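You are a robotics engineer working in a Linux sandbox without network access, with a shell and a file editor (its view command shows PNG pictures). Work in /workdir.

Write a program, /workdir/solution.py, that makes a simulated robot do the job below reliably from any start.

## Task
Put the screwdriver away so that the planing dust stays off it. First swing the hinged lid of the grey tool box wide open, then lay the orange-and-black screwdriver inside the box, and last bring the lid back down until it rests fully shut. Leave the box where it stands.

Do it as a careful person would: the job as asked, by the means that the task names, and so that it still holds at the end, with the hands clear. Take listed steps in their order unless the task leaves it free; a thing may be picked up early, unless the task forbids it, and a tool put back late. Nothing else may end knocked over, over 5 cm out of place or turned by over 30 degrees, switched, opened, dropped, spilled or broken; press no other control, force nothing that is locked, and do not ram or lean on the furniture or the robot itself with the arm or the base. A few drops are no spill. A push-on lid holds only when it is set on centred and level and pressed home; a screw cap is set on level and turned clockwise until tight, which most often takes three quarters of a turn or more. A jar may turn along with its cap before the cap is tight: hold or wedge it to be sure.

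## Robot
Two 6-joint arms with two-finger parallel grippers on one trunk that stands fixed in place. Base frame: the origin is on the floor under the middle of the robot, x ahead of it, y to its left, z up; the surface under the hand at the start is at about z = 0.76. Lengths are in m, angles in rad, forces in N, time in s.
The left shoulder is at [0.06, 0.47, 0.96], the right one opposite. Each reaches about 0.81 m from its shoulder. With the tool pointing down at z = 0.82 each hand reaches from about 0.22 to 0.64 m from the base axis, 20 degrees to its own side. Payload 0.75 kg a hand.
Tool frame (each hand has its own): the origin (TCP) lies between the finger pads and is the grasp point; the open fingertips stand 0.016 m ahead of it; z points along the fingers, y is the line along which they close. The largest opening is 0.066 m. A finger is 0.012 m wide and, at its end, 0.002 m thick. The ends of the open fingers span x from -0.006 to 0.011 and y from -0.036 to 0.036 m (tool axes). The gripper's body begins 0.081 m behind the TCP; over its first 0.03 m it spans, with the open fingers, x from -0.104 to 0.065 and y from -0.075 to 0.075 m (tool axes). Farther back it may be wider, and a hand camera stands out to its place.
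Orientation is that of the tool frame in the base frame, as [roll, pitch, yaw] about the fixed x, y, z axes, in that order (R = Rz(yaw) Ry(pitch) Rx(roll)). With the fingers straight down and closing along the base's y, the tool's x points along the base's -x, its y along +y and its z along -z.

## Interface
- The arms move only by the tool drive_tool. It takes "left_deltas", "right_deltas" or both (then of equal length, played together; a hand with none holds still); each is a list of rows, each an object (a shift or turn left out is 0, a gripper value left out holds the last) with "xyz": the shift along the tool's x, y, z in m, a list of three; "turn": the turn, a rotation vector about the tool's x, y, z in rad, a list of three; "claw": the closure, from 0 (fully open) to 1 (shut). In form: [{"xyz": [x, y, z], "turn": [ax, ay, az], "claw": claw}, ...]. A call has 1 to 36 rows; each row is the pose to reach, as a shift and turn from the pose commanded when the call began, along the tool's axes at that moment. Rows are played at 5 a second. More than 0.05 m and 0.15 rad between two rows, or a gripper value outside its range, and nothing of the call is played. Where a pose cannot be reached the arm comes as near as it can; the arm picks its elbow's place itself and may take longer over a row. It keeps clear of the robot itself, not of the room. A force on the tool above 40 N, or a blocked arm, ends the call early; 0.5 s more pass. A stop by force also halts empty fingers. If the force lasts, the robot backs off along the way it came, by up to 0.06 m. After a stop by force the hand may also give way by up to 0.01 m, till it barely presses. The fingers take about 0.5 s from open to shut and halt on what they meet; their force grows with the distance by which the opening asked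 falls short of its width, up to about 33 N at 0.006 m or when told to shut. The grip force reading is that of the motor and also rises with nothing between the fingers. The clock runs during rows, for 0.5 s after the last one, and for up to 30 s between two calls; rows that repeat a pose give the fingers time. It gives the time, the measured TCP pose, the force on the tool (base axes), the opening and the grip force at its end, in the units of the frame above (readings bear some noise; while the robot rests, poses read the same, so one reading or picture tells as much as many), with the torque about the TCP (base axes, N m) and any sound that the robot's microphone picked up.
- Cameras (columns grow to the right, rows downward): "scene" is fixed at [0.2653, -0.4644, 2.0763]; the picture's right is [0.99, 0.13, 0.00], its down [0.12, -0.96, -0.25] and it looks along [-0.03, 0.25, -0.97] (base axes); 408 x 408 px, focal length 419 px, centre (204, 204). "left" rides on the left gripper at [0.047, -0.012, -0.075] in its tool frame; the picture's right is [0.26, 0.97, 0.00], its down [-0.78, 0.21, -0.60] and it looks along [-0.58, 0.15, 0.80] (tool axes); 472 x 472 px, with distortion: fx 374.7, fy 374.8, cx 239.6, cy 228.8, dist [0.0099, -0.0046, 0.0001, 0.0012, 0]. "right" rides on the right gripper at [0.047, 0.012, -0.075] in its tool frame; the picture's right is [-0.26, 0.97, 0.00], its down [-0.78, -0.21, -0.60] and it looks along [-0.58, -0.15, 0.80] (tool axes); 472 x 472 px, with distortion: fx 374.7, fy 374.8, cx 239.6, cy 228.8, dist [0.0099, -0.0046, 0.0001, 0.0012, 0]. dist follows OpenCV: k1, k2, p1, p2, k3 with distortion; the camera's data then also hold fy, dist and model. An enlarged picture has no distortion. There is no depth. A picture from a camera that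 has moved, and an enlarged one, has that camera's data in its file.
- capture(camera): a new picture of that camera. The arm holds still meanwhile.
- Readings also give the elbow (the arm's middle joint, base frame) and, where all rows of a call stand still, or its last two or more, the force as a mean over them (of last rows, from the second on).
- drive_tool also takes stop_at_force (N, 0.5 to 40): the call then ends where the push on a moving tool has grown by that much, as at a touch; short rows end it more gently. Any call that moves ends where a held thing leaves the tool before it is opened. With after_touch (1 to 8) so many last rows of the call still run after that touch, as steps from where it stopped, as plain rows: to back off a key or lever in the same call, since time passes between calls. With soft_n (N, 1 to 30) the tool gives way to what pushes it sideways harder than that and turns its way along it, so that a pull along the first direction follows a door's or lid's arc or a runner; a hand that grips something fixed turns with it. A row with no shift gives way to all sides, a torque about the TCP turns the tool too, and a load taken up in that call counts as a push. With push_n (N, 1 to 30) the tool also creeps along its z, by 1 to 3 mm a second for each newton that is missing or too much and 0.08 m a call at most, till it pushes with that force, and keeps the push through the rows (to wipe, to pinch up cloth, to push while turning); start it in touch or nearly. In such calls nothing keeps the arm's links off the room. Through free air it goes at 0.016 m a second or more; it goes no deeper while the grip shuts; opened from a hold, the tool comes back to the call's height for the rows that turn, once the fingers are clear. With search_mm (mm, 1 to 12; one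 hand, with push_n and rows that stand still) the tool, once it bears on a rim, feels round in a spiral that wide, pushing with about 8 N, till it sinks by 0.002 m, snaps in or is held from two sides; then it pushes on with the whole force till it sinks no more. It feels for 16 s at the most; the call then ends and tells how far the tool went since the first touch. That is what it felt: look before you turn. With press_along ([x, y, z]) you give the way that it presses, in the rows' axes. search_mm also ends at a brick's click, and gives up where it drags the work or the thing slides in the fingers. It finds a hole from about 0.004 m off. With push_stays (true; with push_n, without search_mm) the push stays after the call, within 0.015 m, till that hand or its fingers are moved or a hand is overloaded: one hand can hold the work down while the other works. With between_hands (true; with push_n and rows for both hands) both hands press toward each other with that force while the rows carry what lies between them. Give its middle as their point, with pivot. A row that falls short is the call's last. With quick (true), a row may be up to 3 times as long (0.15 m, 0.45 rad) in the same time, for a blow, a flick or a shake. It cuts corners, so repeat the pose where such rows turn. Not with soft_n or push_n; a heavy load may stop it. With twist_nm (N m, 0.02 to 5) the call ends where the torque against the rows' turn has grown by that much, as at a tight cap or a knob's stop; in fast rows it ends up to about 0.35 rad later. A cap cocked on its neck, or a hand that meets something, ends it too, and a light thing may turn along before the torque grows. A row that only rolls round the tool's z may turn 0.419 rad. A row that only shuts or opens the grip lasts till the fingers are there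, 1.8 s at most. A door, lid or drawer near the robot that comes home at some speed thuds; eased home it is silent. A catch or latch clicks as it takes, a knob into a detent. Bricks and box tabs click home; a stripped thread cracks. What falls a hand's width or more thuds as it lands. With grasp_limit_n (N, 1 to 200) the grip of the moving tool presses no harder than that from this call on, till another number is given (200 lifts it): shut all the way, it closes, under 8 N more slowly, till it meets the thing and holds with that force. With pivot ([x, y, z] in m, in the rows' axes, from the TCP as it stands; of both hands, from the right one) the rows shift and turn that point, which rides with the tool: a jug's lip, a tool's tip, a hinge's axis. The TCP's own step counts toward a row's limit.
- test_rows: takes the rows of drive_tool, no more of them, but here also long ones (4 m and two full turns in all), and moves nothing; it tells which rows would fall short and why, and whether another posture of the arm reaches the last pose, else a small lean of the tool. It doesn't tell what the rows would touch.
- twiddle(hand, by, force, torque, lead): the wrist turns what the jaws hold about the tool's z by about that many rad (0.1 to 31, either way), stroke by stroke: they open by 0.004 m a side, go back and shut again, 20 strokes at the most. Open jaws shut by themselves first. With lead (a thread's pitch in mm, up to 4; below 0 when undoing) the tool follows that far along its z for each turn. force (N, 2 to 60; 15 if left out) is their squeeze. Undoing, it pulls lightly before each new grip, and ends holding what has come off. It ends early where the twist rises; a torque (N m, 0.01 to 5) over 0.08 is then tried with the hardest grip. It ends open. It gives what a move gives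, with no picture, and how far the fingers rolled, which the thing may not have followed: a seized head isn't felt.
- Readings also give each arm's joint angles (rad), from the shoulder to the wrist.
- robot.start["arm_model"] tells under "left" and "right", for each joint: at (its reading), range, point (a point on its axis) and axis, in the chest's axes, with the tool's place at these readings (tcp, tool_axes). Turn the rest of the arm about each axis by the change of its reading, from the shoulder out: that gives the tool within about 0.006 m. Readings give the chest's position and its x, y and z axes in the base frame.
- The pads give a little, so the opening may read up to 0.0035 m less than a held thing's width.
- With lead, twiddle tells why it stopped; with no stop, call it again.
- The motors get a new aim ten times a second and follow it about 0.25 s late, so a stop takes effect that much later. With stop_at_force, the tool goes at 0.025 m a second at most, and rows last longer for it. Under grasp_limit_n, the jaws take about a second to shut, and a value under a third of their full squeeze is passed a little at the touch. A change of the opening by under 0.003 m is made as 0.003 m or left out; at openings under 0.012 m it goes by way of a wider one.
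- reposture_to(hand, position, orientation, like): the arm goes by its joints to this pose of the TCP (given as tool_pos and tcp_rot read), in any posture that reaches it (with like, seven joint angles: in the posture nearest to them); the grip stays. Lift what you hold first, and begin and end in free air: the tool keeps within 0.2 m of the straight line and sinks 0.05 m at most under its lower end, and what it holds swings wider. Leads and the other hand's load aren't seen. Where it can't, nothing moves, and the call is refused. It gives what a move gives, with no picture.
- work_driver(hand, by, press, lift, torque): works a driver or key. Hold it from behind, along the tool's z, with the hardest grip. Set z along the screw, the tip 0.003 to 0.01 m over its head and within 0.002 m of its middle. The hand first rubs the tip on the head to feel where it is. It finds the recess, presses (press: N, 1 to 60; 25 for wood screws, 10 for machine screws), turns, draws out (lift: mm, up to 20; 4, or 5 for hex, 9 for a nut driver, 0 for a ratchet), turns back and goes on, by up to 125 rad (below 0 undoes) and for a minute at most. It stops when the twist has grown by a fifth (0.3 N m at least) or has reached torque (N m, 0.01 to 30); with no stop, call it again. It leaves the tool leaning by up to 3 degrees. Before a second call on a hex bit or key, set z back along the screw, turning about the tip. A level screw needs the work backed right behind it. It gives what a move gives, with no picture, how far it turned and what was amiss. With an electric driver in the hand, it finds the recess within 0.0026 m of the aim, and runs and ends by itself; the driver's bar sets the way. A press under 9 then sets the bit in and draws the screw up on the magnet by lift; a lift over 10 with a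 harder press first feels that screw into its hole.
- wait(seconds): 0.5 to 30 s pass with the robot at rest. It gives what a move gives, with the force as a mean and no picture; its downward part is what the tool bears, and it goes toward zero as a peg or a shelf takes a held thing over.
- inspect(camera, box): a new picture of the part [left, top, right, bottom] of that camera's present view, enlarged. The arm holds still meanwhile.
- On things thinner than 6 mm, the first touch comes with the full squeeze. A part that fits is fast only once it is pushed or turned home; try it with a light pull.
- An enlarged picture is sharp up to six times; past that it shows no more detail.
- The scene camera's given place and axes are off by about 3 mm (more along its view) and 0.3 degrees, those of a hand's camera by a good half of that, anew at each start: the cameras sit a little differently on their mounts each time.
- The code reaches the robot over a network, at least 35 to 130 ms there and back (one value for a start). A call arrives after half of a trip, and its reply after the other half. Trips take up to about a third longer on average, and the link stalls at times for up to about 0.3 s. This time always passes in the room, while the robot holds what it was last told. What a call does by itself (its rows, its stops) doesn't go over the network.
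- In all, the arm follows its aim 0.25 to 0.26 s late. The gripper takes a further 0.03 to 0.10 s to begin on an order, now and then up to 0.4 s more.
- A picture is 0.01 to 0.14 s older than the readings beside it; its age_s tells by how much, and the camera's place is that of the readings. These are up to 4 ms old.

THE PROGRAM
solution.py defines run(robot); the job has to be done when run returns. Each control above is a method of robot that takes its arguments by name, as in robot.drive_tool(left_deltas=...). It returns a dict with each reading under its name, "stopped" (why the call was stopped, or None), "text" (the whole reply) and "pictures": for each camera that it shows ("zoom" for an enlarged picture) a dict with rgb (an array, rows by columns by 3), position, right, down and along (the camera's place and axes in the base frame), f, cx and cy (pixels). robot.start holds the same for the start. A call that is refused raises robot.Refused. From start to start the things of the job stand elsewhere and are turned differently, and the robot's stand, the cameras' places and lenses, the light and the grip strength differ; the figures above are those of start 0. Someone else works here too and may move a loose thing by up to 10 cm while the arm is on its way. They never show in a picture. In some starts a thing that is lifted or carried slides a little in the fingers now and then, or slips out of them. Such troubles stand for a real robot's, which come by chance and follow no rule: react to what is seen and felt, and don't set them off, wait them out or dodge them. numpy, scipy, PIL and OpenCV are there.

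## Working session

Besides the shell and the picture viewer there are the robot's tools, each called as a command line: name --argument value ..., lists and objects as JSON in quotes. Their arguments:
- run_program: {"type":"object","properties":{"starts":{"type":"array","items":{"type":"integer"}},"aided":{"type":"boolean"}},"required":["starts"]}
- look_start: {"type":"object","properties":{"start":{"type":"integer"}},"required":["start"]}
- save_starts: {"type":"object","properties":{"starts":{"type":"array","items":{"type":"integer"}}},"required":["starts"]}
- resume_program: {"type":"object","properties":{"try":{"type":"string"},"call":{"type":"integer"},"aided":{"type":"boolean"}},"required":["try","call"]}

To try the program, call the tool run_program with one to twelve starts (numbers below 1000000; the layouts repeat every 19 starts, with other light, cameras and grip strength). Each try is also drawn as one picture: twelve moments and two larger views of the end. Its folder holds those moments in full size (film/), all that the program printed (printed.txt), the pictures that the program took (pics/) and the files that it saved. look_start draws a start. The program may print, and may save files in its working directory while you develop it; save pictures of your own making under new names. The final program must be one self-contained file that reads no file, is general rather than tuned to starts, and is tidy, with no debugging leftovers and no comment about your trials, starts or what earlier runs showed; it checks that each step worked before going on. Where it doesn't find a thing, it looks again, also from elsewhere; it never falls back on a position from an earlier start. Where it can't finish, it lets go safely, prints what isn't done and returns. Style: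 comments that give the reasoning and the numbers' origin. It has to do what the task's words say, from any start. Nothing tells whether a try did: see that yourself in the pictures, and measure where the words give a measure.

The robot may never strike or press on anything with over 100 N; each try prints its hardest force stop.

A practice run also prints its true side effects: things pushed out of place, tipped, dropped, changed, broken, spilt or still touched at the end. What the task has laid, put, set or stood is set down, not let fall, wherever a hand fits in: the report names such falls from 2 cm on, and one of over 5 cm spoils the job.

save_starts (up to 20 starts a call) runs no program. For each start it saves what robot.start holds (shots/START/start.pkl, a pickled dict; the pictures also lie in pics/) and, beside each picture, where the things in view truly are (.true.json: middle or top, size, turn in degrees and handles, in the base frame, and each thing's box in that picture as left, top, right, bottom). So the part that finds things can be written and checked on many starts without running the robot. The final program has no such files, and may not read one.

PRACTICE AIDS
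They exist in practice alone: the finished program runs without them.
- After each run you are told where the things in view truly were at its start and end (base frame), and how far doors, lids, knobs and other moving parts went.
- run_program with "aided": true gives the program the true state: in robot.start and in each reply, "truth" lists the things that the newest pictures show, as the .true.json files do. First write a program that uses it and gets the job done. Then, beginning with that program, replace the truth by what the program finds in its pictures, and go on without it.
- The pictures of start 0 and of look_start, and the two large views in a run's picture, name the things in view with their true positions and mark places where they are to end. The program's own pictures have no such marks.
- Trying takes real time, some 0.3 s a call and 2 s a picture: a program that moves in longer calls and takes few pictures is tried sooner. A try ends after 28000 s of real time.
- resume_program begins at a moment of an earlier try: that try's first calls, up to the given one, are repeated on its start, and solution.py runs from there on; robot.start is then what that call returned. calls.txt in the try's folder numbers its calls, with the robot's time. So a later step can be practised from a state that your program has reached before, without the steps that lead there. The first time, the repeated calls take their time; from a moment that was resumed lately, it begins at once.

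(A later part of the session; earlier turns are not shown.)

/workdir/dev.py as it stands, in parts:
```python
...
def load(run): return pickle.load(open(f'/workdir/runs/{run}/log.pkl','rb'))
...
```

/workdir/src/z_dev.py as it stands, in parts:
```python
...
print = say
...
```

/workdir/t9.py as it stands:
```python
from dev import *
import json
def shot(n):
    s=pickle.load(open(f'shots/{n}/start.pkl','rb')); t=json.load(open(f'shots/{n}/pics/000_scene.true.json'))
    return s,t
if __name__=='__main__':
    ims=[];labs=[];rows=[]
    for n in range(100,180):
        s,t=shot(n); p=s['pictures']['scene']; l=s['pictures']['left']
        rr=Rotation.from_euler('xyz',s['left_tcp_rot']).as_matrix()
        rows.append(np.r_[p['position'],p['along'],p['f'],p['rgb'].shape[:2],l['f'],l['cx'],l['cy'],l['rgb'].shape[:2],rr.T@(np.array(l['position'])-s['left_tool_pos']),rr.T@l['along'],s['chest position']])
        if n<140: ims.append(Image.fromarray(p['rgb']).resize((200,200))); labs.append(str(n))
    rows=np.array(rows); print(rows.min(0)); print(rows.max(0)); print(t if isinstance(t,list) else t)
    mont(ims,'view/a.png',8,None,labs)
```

```bash
cd /workdir && cat src/d_driver.py src/z_dev.py lg.sh st.sh && cat t23.py
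```

```text
# ---------------------------------------------------------------- seeing the screwdriver

# The handle's two orange parts as (place along the axis, radius), measured from pictures. Places
# count from the middle of the black grip toward the tip.
BUTT = [(-0.045, 0.002), (-0.0439, 0.008), (-0.0412, 0.0132), (-0.0369, 0.0161), (-0.0282, 0.0159)]
COLLAR = [(0.0343, 0.0121), (0.0509, 0.0133), (0.0557, 0.0108), (0.0581, 0.005)]
AXIS_Z = 0.015       # of the lying handle above what it lies on
ORANGE_SPAN = 0.082    # between the middles of butt and collar
COMPASS = np.array([[np.cos(a), np.sin(a)] for a in np.arange(16) * np.pi / 8])


def lathe(profile):
    """Points and normals of the surface that a profile sweeps about the x axis."""
    place, radius = np.array(profile).T
    ring = np.array([[0, np.cos(a), np.sin(a)] for a in np.arange(48) * np.pi / 24])
    slope = np.stack([-np.gradient(radius), np.gradient(place)], 1)
    points = place[:, None, None] * vec(1, 0, 0) + radius[:, None, None] * ring
    normals = unit(slope[:, :1, None] * vec(1, 0, 0) + slope[:, 1:, None] * ring)
    return points.reshape(-1, 3), normals.reshape(-1, 3)


ORANGE_PARTS = lathe(BUTT), lathe(COLLAR)


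def orange_pairs(photo, level, slack, least):
    """Pairs of orange patches that have about the size and spacing of butt and collar if they lie
    at this height. Each patch is given as its pixels and its middle in the base frame."""
    colour = cv2.GaussianBlur(np.float32(photo.rgb), (0, 0), 0.7) + 8
    # Making the picture's median grey takes out the camera's colour cast. The logarithm of red over
    # blue is then 0.6 to 1.0 on the handle; `least` is its threshold. Sunlit wood is yellower.
    red, green, blue = np.moveaxis(colour / np.median(colour / colour[..., :1], (0, 1)), 2, 0)
    labels, _ = ndimage.label((np.log(red / blue) > least) & (np.log(red / green) > least / 2))
    patches = []
    for label, window in enumerate(ndimage.find_objects(labels), 1):
        # The handle tints the wood beside it, but faintly.
        glow = (red - blue)[window] * (labels[window] == label)
        parts, _ = ndimage.label(glow > 0.42 * np.percentile(glow[glow > 0], 90))
        pixels = np.argwhere(parts == np.bincount(parts.ravel())[1:].argmax() + 1)
        pixels = (pixels + [window[0].start, window[1].start])[:, ::-1]
        ray = photo.rays(pixels.mean(0))
        depth = (level - photo.pos[2]) / ray[2]
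        area = len(pixels) * (depth / photo.focal[0]) ** 2    # about 500 mm2 for either part
        if depth > 0 and 1.2e-4 < area < 16e-4:
            patches.append((pixels, photo.pos + depth * ray))
    return [(one, other) for one in patches for other in patches
            if abs(np.linalg.norm(one[1] - other[1]) / ORANGE_SPAN - 1) < slack]


def fit_screwdriver(photo, level, doubt):
    """The middle of the grip and the direction of the tip in the base frame, or None.
    The outlines of butt and collar are fitted to the orange patches, taken both ways round. The
    axis is believed to lie at the height `level`, give or take `doubt`; the size tells the rest."""
    fits = []
    for patches in (pair for least in (0.3, 0.42, 0.56)
                    for pair in orange_pairs(photo, level, 0.15 + 12 * doubt, least)):
        butt, collar = patches[0][1], patches[1][1]
        scale = np.linalg.norm(butt - photo.pos) / photo.focal[0]    # m a pixel
        reaches = [pixels @ COMPASS.T for pixels, _ in patches]
        # Where the picture's border cuts a patch, its outline says nothing.
        ends = np.concatenate([pixels[reach.argmax(0)] for (pixels, _), reach in zip(patches, reaches)])
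        whole = (ends.min(1) > 3) & np.all(ends < np.subtract(photo.rgb.shape[1::-1], 4), 1)
        if whole.sum() < 20:
            continue
        outline = np.concatenate([reach.max(0) + 0.4 for reach in reaches])

        def misses(pose):
            axes, drawn = about_z(pose[3]) @ about_y(pose[4]), []
            for points, normals in ORANGE_PARTS:
                sight = pose[:3] + points @ axes.T - photo.pos
                facing = np.sum(sight * (normals @ axes.T), 1) < 0
                drawn.append((photo.pixels(sight[facing] @ photo.rot) @ COMPASS.T).max(0, initial=-1e3))
            # In mm. Lying on its tip, the handle slopes by some degrees.
            return np.r_[((np.concatenate(drawn) - outline) * scale * 1000)[whole],
                         (pose[2] - level) / doubt, pose[4] / 3]

        guess = np.r_[0.56 * butt + 0.44 * collar, heading(collar - butt), 0]
        fit = optimize.least_squares(misses, guess, loss="soft_l1", x_scale=[0.003] * 3 + [3, 3], max_nfev=30)
        fits.append((np.mean(np.abs(fit.fun)), fit.x))
    miss, pose = min(fits, key=lambda fit: fit[0], default=(np.inf, None))
    return (pose[:3], about_z(pose[3])[:, 0]) if miss < 1.6 else None




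import pickle, traceback
np.set_printoptions(precision=4, suppress=True, linewidth=250)
import builtins
DEV = open('dev.txt', 'w')
def say(*a): builtins.print(*a); builtins.print(*a, file=DEV, flush=True)
def note(*a): builtins.print(*a, file=DEV, flush=True)
RAW = {}; LOG = []; TRUTH = {}; FITS = []; PULL = [None]
_call = Rig.call
def _logged(self, control, **kw):
    try: r = _call(self, control, **kw)
    except Exception as e: note('   !! refused', control, str(e)[:150]); raise
    for t in r.get('truth') or []: TRUTH[t['name']] = t
    import sys
    f = sys._getframe(1); st = []
    while f: st.append(f.f_code.co_name); f = f.f_back
    st = [s for s in st if s not in ('drive', 'go', 'shift', 'reach', 'photo', 'grip', '<module>', 'wrapped', 'both', '_logged')][:2]
    LOG.append((control, kw, r, dict(box=(self.box_pos, self.box_rot), where=st, **{h.side: (h.error_pos, h.error_rot, h.aim_pos, h.aim_rot) for h in (self.left, self.right)})))
    s = ''
    if control in ('drive_tool', 'reposture_to') and self.box_pos is not None:
        for h in (self.left, self.right):
            if h.side + '_deltas' in kw or kw.get('hand') == h.side:
                s += ' %s %s p%.0f lag %s F %s g%.1f' % (h.side[0], (h.pos * 1000).round().astype(int), -np.degrees(np.arcsin(h.rot[2, 2])), ((h.aim_pos - h.read_pos) * 1000).round().astype(int), np.round(h.reading('force')).astype(int), h.gap * 1000)
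        b, l, d = (TRUTH.get(n) for n in ('tool box', 'tool box lid', 'cross screwdriver'))
        if b and l: s += ' | box %s %d t%d lid %.1f' % (b['centre'][:2], b['yaw'], b['tilt'], l['now'])
        if d and any('screw' in x or 'set_' in x or 'close_in' in x for x in st): s += ' sd %s y%d t%d' % ((self.box_rot.T @ (np.array(d['handles'][0]) - self.box_pos) * 1000).round().astype(int), d['yaw'], d['tilt'])
        note(len(LOG), st[0] + s)
    if r.get('stopped') or 'out of reach' in r['text']: note('   !!', len(LOG), (r['stopped'] or [l for l in r['text'].split('\n') if 'out of reach' in l][0])[:200])
    for l in r['text'].split('\n'):
        if any(w in l for w in ('sound', 'hear', 'click', 'thud')): note('   ))', len(LOG), l[:120])
    return r
Rig.call = _logged
_refine = BoxFit.refine
def _r(self, *a, **k):
    out = _refine(self, *a, **k); FITS.append(out); return out
BoxFit.refine = _r
def _wrap(name, show):
    fn = RAW[name] = globals()[name]
    def wrapped(*a, **k):
        FITS.clear(); out = fn(*a, **k); note('   ..', len(LOG), name, show(out, *a)); return out
    globals()[name] = wrapped
def _fit(out, *a):
    sc, sh, x = max(FITS, key=lambda f: f[0]); l = TRUTH.get('tool box lid')
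    shut = max([f[0] for f in FITS if abs(f[2][6]) < 0.3], default=0); opn = max([f[0] for f in FITS if abs(f[2][6]) >= 0.3], default=0)
    return '[%.0f/%.0f] ' % (shut, opn) + 'score %.0f share %.2f %s %s lid %.1f (%s)' % (sc, sh, (x[:3] * 1000).round(1), np.degrees(x[3:6]).round(1), x[6], l and l['now'])
_wrap('sight', _fit); _wrap('box_in_photo', lambda o, *a: ' '.join('%.0f/%.2f' % max([f[:2] for f in FITS if (f[2][6] > 50) == k]) for k in (False, True)) + ' ' + str(o and (o[0][:2], round(heading(o[1][:, 0]), 1), round(o[2]))))
for _n in ('screwdriver_from_above', 'screwdriver_from_hand'): _wrap(_n, lambda o, *a: o and ((o[0] * 1000).round(1), round(o[1])))
_wrap('plan_grasp', lambda o, *a: o)
print = say
_run = run
def run(robot):
    for t in robot.start.get('truth') or []: TRUTH[t['name']] = t
    try: _run(robot)
    except SystemExit: pass
    except Exception: traceback.print_exc(); print(traceback.format_exc())
    finally: pickle.dump([('start', {}, robot.start, {})] + LOG, open('log.pkl', 'wb'))
_watch = Hook.watch
def _w(self):
    out = _watch(self); note('      watch risen %.1f lid %.1f creep %.1f,%.0f' % (self.risen, self.lid, self.creep * 1000, self.spot[1] * 1000)); return out
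Hook.watch = _w

def _stepwrap(name):
    fn = globals()[name]
    def wrapped(rig, *a):
        b, l = TRUTH.get('tool box'), TRUTH.get('tool box lid')
        note('== %s call %d t %.0f' % (name, len(LOG), rig.readings['time_s']), b and 'box %s %s lid %s' % (b['centre'][:2], b['yaw'], l['now']))
        return fn(rig, *a)
    globals()[name] = wrapped
for _n in ('open_lid', 'put_back', 'stow_screwdriver', 'shut_lid'): _stepwrap(_n)
#!/bin/sh
# lg.sh run fromcall tocall [width]: compact dev log
awk -v a=$2 -v b=$3 '{n=$1+0; if(n>0)c=n; if(c>=a&&c<=b)print}' runs/$1/dev.txt | grep -v " sight" | sed -e 's/ g66.0//; s/ g65.[0-9]//; s/ g0.0//; s/push_body_down/pbd/; s/\[ */[/g; s/  */ /g; s/ (the readings are from.*//; s/: the force on the tool passed its limit//; s/| box \[/|[/; s/ lid 105.0//; s/screwdriver/sd/g' | awk '/^ watch/{printf " |%s %s %s", $3,$5,$7; next} {printf "\n%s", $0} END{print ""}' | cut -c1-${4:-200}
#!/bin/sh
# st.sh run : one-line summary per start
for d in $(ls -d runs/$1_* | sort -t t -k3 -n); do echo "$d: $(grep -c 'at 40 N' $d/dev.txt) stops, $(grep -c refused $d/dev.txt) refused, pushes $(grep -c 'push_body_down r.*g6[56]' $d/dev.txt) | $(grep '^== \|^Trying\|^Not' $d/dev.txt | sed -e 's/== //; s/ call [0-9]* t [0-9]* box//; s/ lid [-0-9.]*$//; s/_screwdriver//; s/_lid//; s/Trying to [^:]*://' | tr '\n' ' ')"; done
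from t9 import *
class FR:
    def __init__(s,R): s.start=R
def mk(n):
    s,t=shot(n); rig=Rig(FR(s)); b=[x for x in t['things'] if x['name']=='tool box'][0]
    rig.box_pos=vec(*b['centre'][:2],0.76); rig.box_rot=about_z(b['yaw']+90); return rig
def margin(hand,pos,rot):
    p,r=hand.as_read(pos,rot); k=hand.kinematics; sh=k.points[1]; out=unit(p-0.2*r[:,2]-sh)
    slew = np.radians(heading(p - 0.2 * r[:, 2] - sh))
    for m in range(-40,101,5):
        if k.inverse(p+out*m/1000,r,[slew,0.3,1.8,0,1.4,0])[1]>0.001: return m-5
    return 100
if __name__=='__main__':
    rig=mk(100); k=rig.right.kinematics; print(np.degrees(k.low),np.degrees(k.high),k.points,k.axes,k.tcp)
    for n in range(114,133):
        rig=mk(n); st=stretch(rig); pos,rot=laying_pose(rig,15*st); h=rig.right
        print(n%19,'%.2f'%st,(pos*1000).round(),[margin(h,vec(*p),rot) for p in ((0,-0.2,0.24),pos+[0,-0.04,0.17],(-0.04,-0.33,.22),(0,pos[1],.18),(0,-.14,.17),(0,pos[1],.12),pos+[0,0,.11],pos+[0,-.04,.14],pos)])
```

```bash
cd /workdir && grep -n "^==\|^Trying\|plan_grasp" runs/054_start118/dev.txt | head -20; grep -c . runs/054_start118/dev.txt; for d in runs/053_* runs/054_*; do echo "$d: $(awk '/== shut_lid/{s=1} s&&/\)\)/{print prev, $0} /^[0-9]/{prev=$2}' $d/dev.txt | tr -s ' ' | tr '\n' ';' | cut -c1-200)"; done
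```

```text
2:== open_lid call 3 t 5 box [0.355, 0.154] -84.0 lid -0.0
119:== put_back call 105 t 137 box [0.367, 0.159] -82.0 lid 105.0
146:== stow_screwdriver call 131 t 178 box [0.348, 0.156] -83.0 lid 105.0
157:   .. 141 plan_grasp (6, 0)
197:Trying to lay the screwdriver in the box: the hand did not get over the middle of the box.
203:== stow_screwdriver call 176 t 248 box [0.344, 0.155] -84.0 lid 105.0
222:   .. 193 plan_grasp (-15, -15)
246:Trying to lay the screwdriver in the box: the fingers met something above the screwdriver.
252:== stow_screwdriver call 211 t 297 box [0.344, 0.155] -84.0 lid 105.0
263:   .. 221 plan_grasp (-15, -15)
287:Trying to lay the screwdriver in the box: the fingers met something above the screwdriver.
293:== stow_screwdriver call 239 t 337 box [0.344, 0.155] -84.0 lid 105.0
306:   .. 250 plan_grasp (-15, -15)
310:   .. 253 plan_grasp (-15, -15)
333:Trying to lay the screwdriver in the box: the fingers met something above the screwdriver.
339:== stow_screwdriver call 270 t 380 box [0.344, 0.155] -84.0 lid 105.0
350:   .. 280 plan_grasp (-15, -15)
374:Trying to lay the screwdriver in the box: the fingers met something above the screwdriver.
379
runs/053_start100: press_home )) 190 heard: click;
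runs/053_start101: press_home )) 193 heard: click;
runs/053_start102: press_home )) 165 heard: click;
runs/053_start103: press_home )) 292 heard: click;
runs/053_start104: press_home )) 178 heard: click;
runs/053_start105: 
runs/053_start106: press_home )) 192 heard: click;
runs/053_start107: 
runs/053_start108: press_home )) 156 heard: click;
runs/053_start109: press_home )) 165 heard: click;
runs/053_start110: press_home )) 181 heard: click;
runs/053_start111: press_home )) 176 heard: click;
runs/054_start101: press_home )) 214 heard: click;
runs/054_start102: press_home )) 158 heard: click;
runs/054_start103: press_home )) 208 heard: click;
runs/054_start105: press_home )) 236 heard: click;
runs/054_start107: press_home )) 211 heard: click;
runs/054_start109: press_home )) 236 heard: click;
runs/054_start112: press_home )) 243 heard: click;
runs/054_start114: press_home )) 214 heard: click;
runs/054_start116: 
runs/054_start118: 
runs/054_start119: press_home )) 162 heard: click;
runs/054_start127: press_home )) 204 heard: click;
```

```bash
cd /workdir && ./lg.sh 054_start118 131 180 190; python3 - <<'E'
import pickle,numpy as np
L=pickle.load(open('runs/054_start118/log.pkl','rb'))
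for i in range(141,176):
    c,kw,r,m=L[i]
    if 'right_joint angles' in r and c!='capture': print(i,m['where'][0],np.degrees(r['right_joint angles']).round().astype(int))
E
```

```text
132 swing r [-21 -334 294] p76 lag [-217 -513 106] F [-11 -9 -5] g66.1 |[0.348, 0.156] -83 t0
133 come_to_see r [0 -200 238] p75 lag [1 4 8] F [-12 -16 -6] g66.1 |[0.348, 0.156] -83 t0 sd [29 -329 15] y-93 t0
135 stow_sd r [1 -126 194] p75 lag [0 4 9] F [-16 -23 -7] g66.1 |[0.348, 0.156] -83 t0 sd [29 -329 15] y-93 t0
137 withdraw r [-1 -125 261] p74 lag [-2 2 28] F [-6 -7 0] g66.1 |[0.348, 0.156] -83 t0 sd [29 -329 15] y-93 t0
 !! 137 right hand out of reach, approached as far as the arm can: row 4 (row 4: the arm is stretched; short by 0.017 m and 0.0 rad)
138 withdraw r [-1 -326 254] p75 lag [0 -4 7] F [15 11 5] g66.1 |[0.348, 0.156] -83 t0 sd [29 -329 15] y-93 t0
139 swing r [-295 -823 395] p89 lag [243 526 -130] F [5 -10 8] g66.1 |[0.348, 0.156] -83 t0
 .. 141 sd_from_above (array([19.6, -326.3, 15.3]), -100)
 .. 141 plan_grasp (6, 0)
142 swing r [18 -328 257] p83 lag [-255 -523 143] F [-12 -13 -5] g66.1 |[0.348, 0.156] -83 t0
143 close_in r [39 -226 219] p84 lag [1 2 9] F [-18 -22 -10] g66.1 |[0.348, 0.156] -83 t0 sd [29 -329 15] y-93 t0
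 .. 144 sd_from_hand (array([19.2, -328.9, 21.5]), -103)
145 close_in r [29 -278 126] p82 lag [3 1 22] F [16 17 -2] g66.1 |[0.348, 0.156] -83 t0 sd [29 -329 15] y-93 t0
 .. 146 sd_from_hand (array([23.7, -328.8, 21.3]), -104)
147 close_in r [33 -289 91] p85 lag [3 1 14] F [10 12 0] g66.1 |[0.348, 0.156] -83 t0 sd [29 -329 15] y-93 t0
 .. 148 sd_from_hand (array([25. , -328.1, 20.4]), -104)
149 straddle r [25 -321 85] p84 lag [4 1 20] F [13 13 -3] g54.0 |[0.348, 0.156] -83 t0 sd [29 -329 15] y-93 t0
150 straddle r [25 -322 84] p84 lag [5 1 18] F [11 10 -4] g54.0 |[0.348, 0.156] -83 t0 sd [29 -329 15] y-93 t0
151 straddle r [30 -323 74] p85 lag [2 -1 2] F [2 4 5] g54.0 |[0.348, 0.156] -83 t0 sd [29 -329 15] y-93 t0
152 straddle r [25 -328 41] p84 lag [2 1 3] F [0 0 4] g54.0 |[0.348, 0.156] -83 t0 sd [29 -329 15] y-93 t0
153 straddle r [26 -327 28] p84 lag [1 0 2] F [3 4 5] g54.0 |[0.348, 0.156] -83 t0 sd [29 -329 15] y-93 t0
154 stow_sd r [26 -327 27] p84 lag [1 0 3] F [-1 0 6] g32.9 |[0.348, 0.156] -83 t0 sd [26 -329 15] y-91 t0
155 carry_into_box r [10 -333 62] p83 lag [7 7 24] F [-1 -2 -10] g32.2 |[0.348, 0.156] -83 t0 sd [18 -335 53] y-92 t3
156 carry_into_box r [25 -322 219] p84 lag [-1 1 25] F [-2 -1 -9] g32.0 |[0.348, 0.156] -83 t0 sd [34 -321 209] y-92 t7
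157 carry_into_box r [-39 -328 230] p86 lag [-2 -1 15] F [14 14 3] g31.5 |[0.348, 0.156] -83 t0 sd [-29 -327 220] y-56 t8
158 carry_into_box r [-41 -330 220] p87 lag [-1 -1 15] F [10 11 2] g31.5 |[0.348, 0.156] -83 t0 sd [-29 -326 211] y22 t10
159 carry_into_box r [-42 -332 226] p82 lag [2 2 8] F [-12 -8 -7] g31.5 |[0.348, 0.156] -83 t0 sd [-34 -324 217] y98 t11
160 carry_into_box r [-1 -124 183] p84 lag [1 23 6] F [-7 -10 -2] g31.1 |[0.348, 0.156] -83 t0 sd [7 -115 171] y98 t11
 !! 160 right hand out of reach, approached as far as the arm can: row 12 (row 12: the arm is stretched; short by 0.02 m and 0.0 rad)
161 carry_into_box r [-3 -119 173] p84 lag [1 17 -23] F [-4 -7 1] g31.1 |[0.348, 0.156] -83 t0 sd [6 -110 161] y98 t11
 !! 161 right hand out of reach, approached as far as the arm can: row 1 (row 1: the arm is stretched; short by 0.01 m and 0.0 rad)
162 stow_sd r [9 -272 159] p83 lag [14 -53 14] F [18 18 0] g31.1 |[0.344, 0.155] -84 t0 sd [15 -272 148] y-136 t11
 !! 162 right hand out of reach, approached as far as the arm can: row 20 (row 20: joint 6 at its end (1 is at the shoulder); short by 0.01 m and 0.14 rad)
163 set_down r [9 -274 158] p83 lag [13 -52 -75] F [18 18 1] g31.1 |[0.344, 0.155] -84 t0 sd [15 -273 147] y-136 t12
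 !! 163 right hand out of reach, approached as far as the arm can: row 1 (row 1: joint 6 at its end (1 is at the shoulder); short by 0.011 m and 0.087 rad)
164 set_down r [8 -273 157] p83 lag [14 -52 -103] F [17 18 1] g31.1 |[0.344, 0.155] -84 t0 sd [15 -273 146] y-136 t12
 !! 164 right hand out of reach, approached as far as the arm can: row 1 (row 1: joint 6 at its end (1 is at the shoulder); short by 0.011 m and 0.07 rad)
165 set_down r [8 -274 156] p83 lag [14 -52 -120] F [17 18 1] g31.1 |[0.344, 0.155] -84 t0 sd [15 -273 145] y-135 t12
 !! 165 right hand out of reach, approached as far as the arm can: row 1 (row 1: joint 6 at its end (1 is at the shoulder); short by 0.01 m and 0.052 rad)
166 set_down r [9 -273 153] p84 lag [0 -1 -2] F [15 15 1] g31.1 |[0.344, 0.155] -84 t0 sd [15 -273 142] y-135 t12
167 set_down r [9 -273 150] p84 lag [-1 -1 -5] F [11 12 0] g31.1 |[0.344, 0.155] -84 t0 sd [15 -272 140] y-135 t12
168 set_down r [9 -273 148] p84 lag [0 -1 -7] F [11 11 2] g31.1 |[0.344, 0.155] -84 t0 sd [15 -272 137] y-135 t12
169 set_down r [10 -272 145] p85 lag [-1 -2 -10] F [9 9 2] g31.1 |[0.344, 0.155] -84 t0 sd [16 -271 135] y-135 t12
170 set_down r [10 -271 144] p85 lag [-2 -3 -14] F [6 7 3] g31.1 |[0.344, 0.155] -84 t0 sd [16 -270 133] y-135 t12
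171 set_down r [9 -272 141] p85 lag [-1 -2 -11] F [7 9 3] g53.3 |[0.344, 0.155] -84 t0 sd [11 -269 15] y-135 t23
 )) 171 heard: thud
172 set_down r [10 -272 141] p85 lag [13 -56 -19] F [4 3 2] g53.3 |[0.344, 0.155] -84 t0 sd [11 -269 15] y-134 t22
 !! 172 right hand out of reach, approached as far as the arm can: row 1 (row 1: joint 6 at its end (1 is at the shoulder); short by 0.01 m and 0.122 rad)
Trying to lay the sd in the box: the hand did not get over the middle of the box.
173 withdraw r [10 -272 275] p85 lag [0 0 5] F [-11 -12 -10] g53.3 |[0.344, 0.155] -84 t0
174 withdraw r [9 -273 276] p85 lag [7 -57 4] F [-6 -6 -6] g53.3 |[0.344, 0.155] -84 t0
 !! 174 right hand out of reach, approached as far as the arm can: row 1 (row 1: joint 6 at its end (1 is at the shoulder); short by 0.028 m and 0.0 rad)
175 swing r [-296 -823 395] p89 lag [248 584 -115] F [6 -10 9] g53.3 |[0.344, 0.155] -84 t0
 .. 176 box_in_photo 24/0.46 77/0.78 (array([0.3406, 0.1524]), np.float64(6.5), 104)
== stow_sd call 176 t 248 box [0.344, 0.155] -84.0
177 swing r [-21 -334 294] p76 lag [-211 -512 106] F [-8 -8 -4] g53.3 |[0.344, 0.155] -84 t0
178 come_to_see r [-1 -201 239] p76 lag [2 5 7] F [-11 -15 -5] g66.1 |[0.344, 0.155] -84 t0 sd [16 -269 15] y-134 t22
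180 stow_sd r [2 -125 192] p75 lag [0 4 9] F [-16 -21 -6] g66.1 |[0.344, 0.155] -84 t0 sd [16 -269 15] y-134 t22
142 swing [ 43  23   0  66  -4  96 136]
143 close_in [ 50  45   0  36  -4 103 143]
145 close_in [ 47  37   0  69  -4  81 144]
147 close_in [ 45  36   0  76  -4  71 144]
149 straddle [ 43  33   0  84  -4  68 142]
150 straddle [ 43  33   0  85  -4  67 141]
151 straddle [ 43  33   0  86  -4  63 141]
152 straddle [ 43  36   0  87  -5  61 142]
153 straddle [ 43  38   0  87  -5  59 142]
154 stow_screwdriver [ 43  38   0  87  -4  59 142]
155 carry_into_box [ 42  34   0  86  -4  67 141]
156 carry_into_box [ 43  27   0  67  -4  91 140]
157 carry_into_box [ 46  14   0  84  -2  85 106]
158 carry_into_box [45 11  0 91  1 77 27]
159 carry_into_box [ 41  10   0  91   9  78 -55]
160 carry_into_box [ 57  59   0  15   6 103 -36]
161 carry_into_box [ 57  61   0  14   6 102 -36]
162 stow_screwdriver [  47   35    0   65    0   89 -175]
163 set_down [  47   35    0   65    0   88 -175]
164 set_down [  47   35    0   65    0   88 -175]
165 set_down [  47   35    0   66   -1   87 -175]
166 set_down [  47   35    0   66   -1   87 -175]
167 set_down [  47   35    0   67   -1   86 -175]
168 set_down [  47   35    0   67   -1   85 -175]
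169 set_down [  47   35    0   68   -1   84 -175]
170 set_down [  47   35    0   68   -1   83 -175]
171 set_down [  47   35    0   69   -1   83 -175]
172 set_down [  47   35    0   69   -1   83 -175]
173 withdraw [  47   34    0   44   -1  108 -175]
174 withdraw [  47   34    0   43   -1  109 -175]
175 swing [-69 -18   0  91   0 109   0]
```

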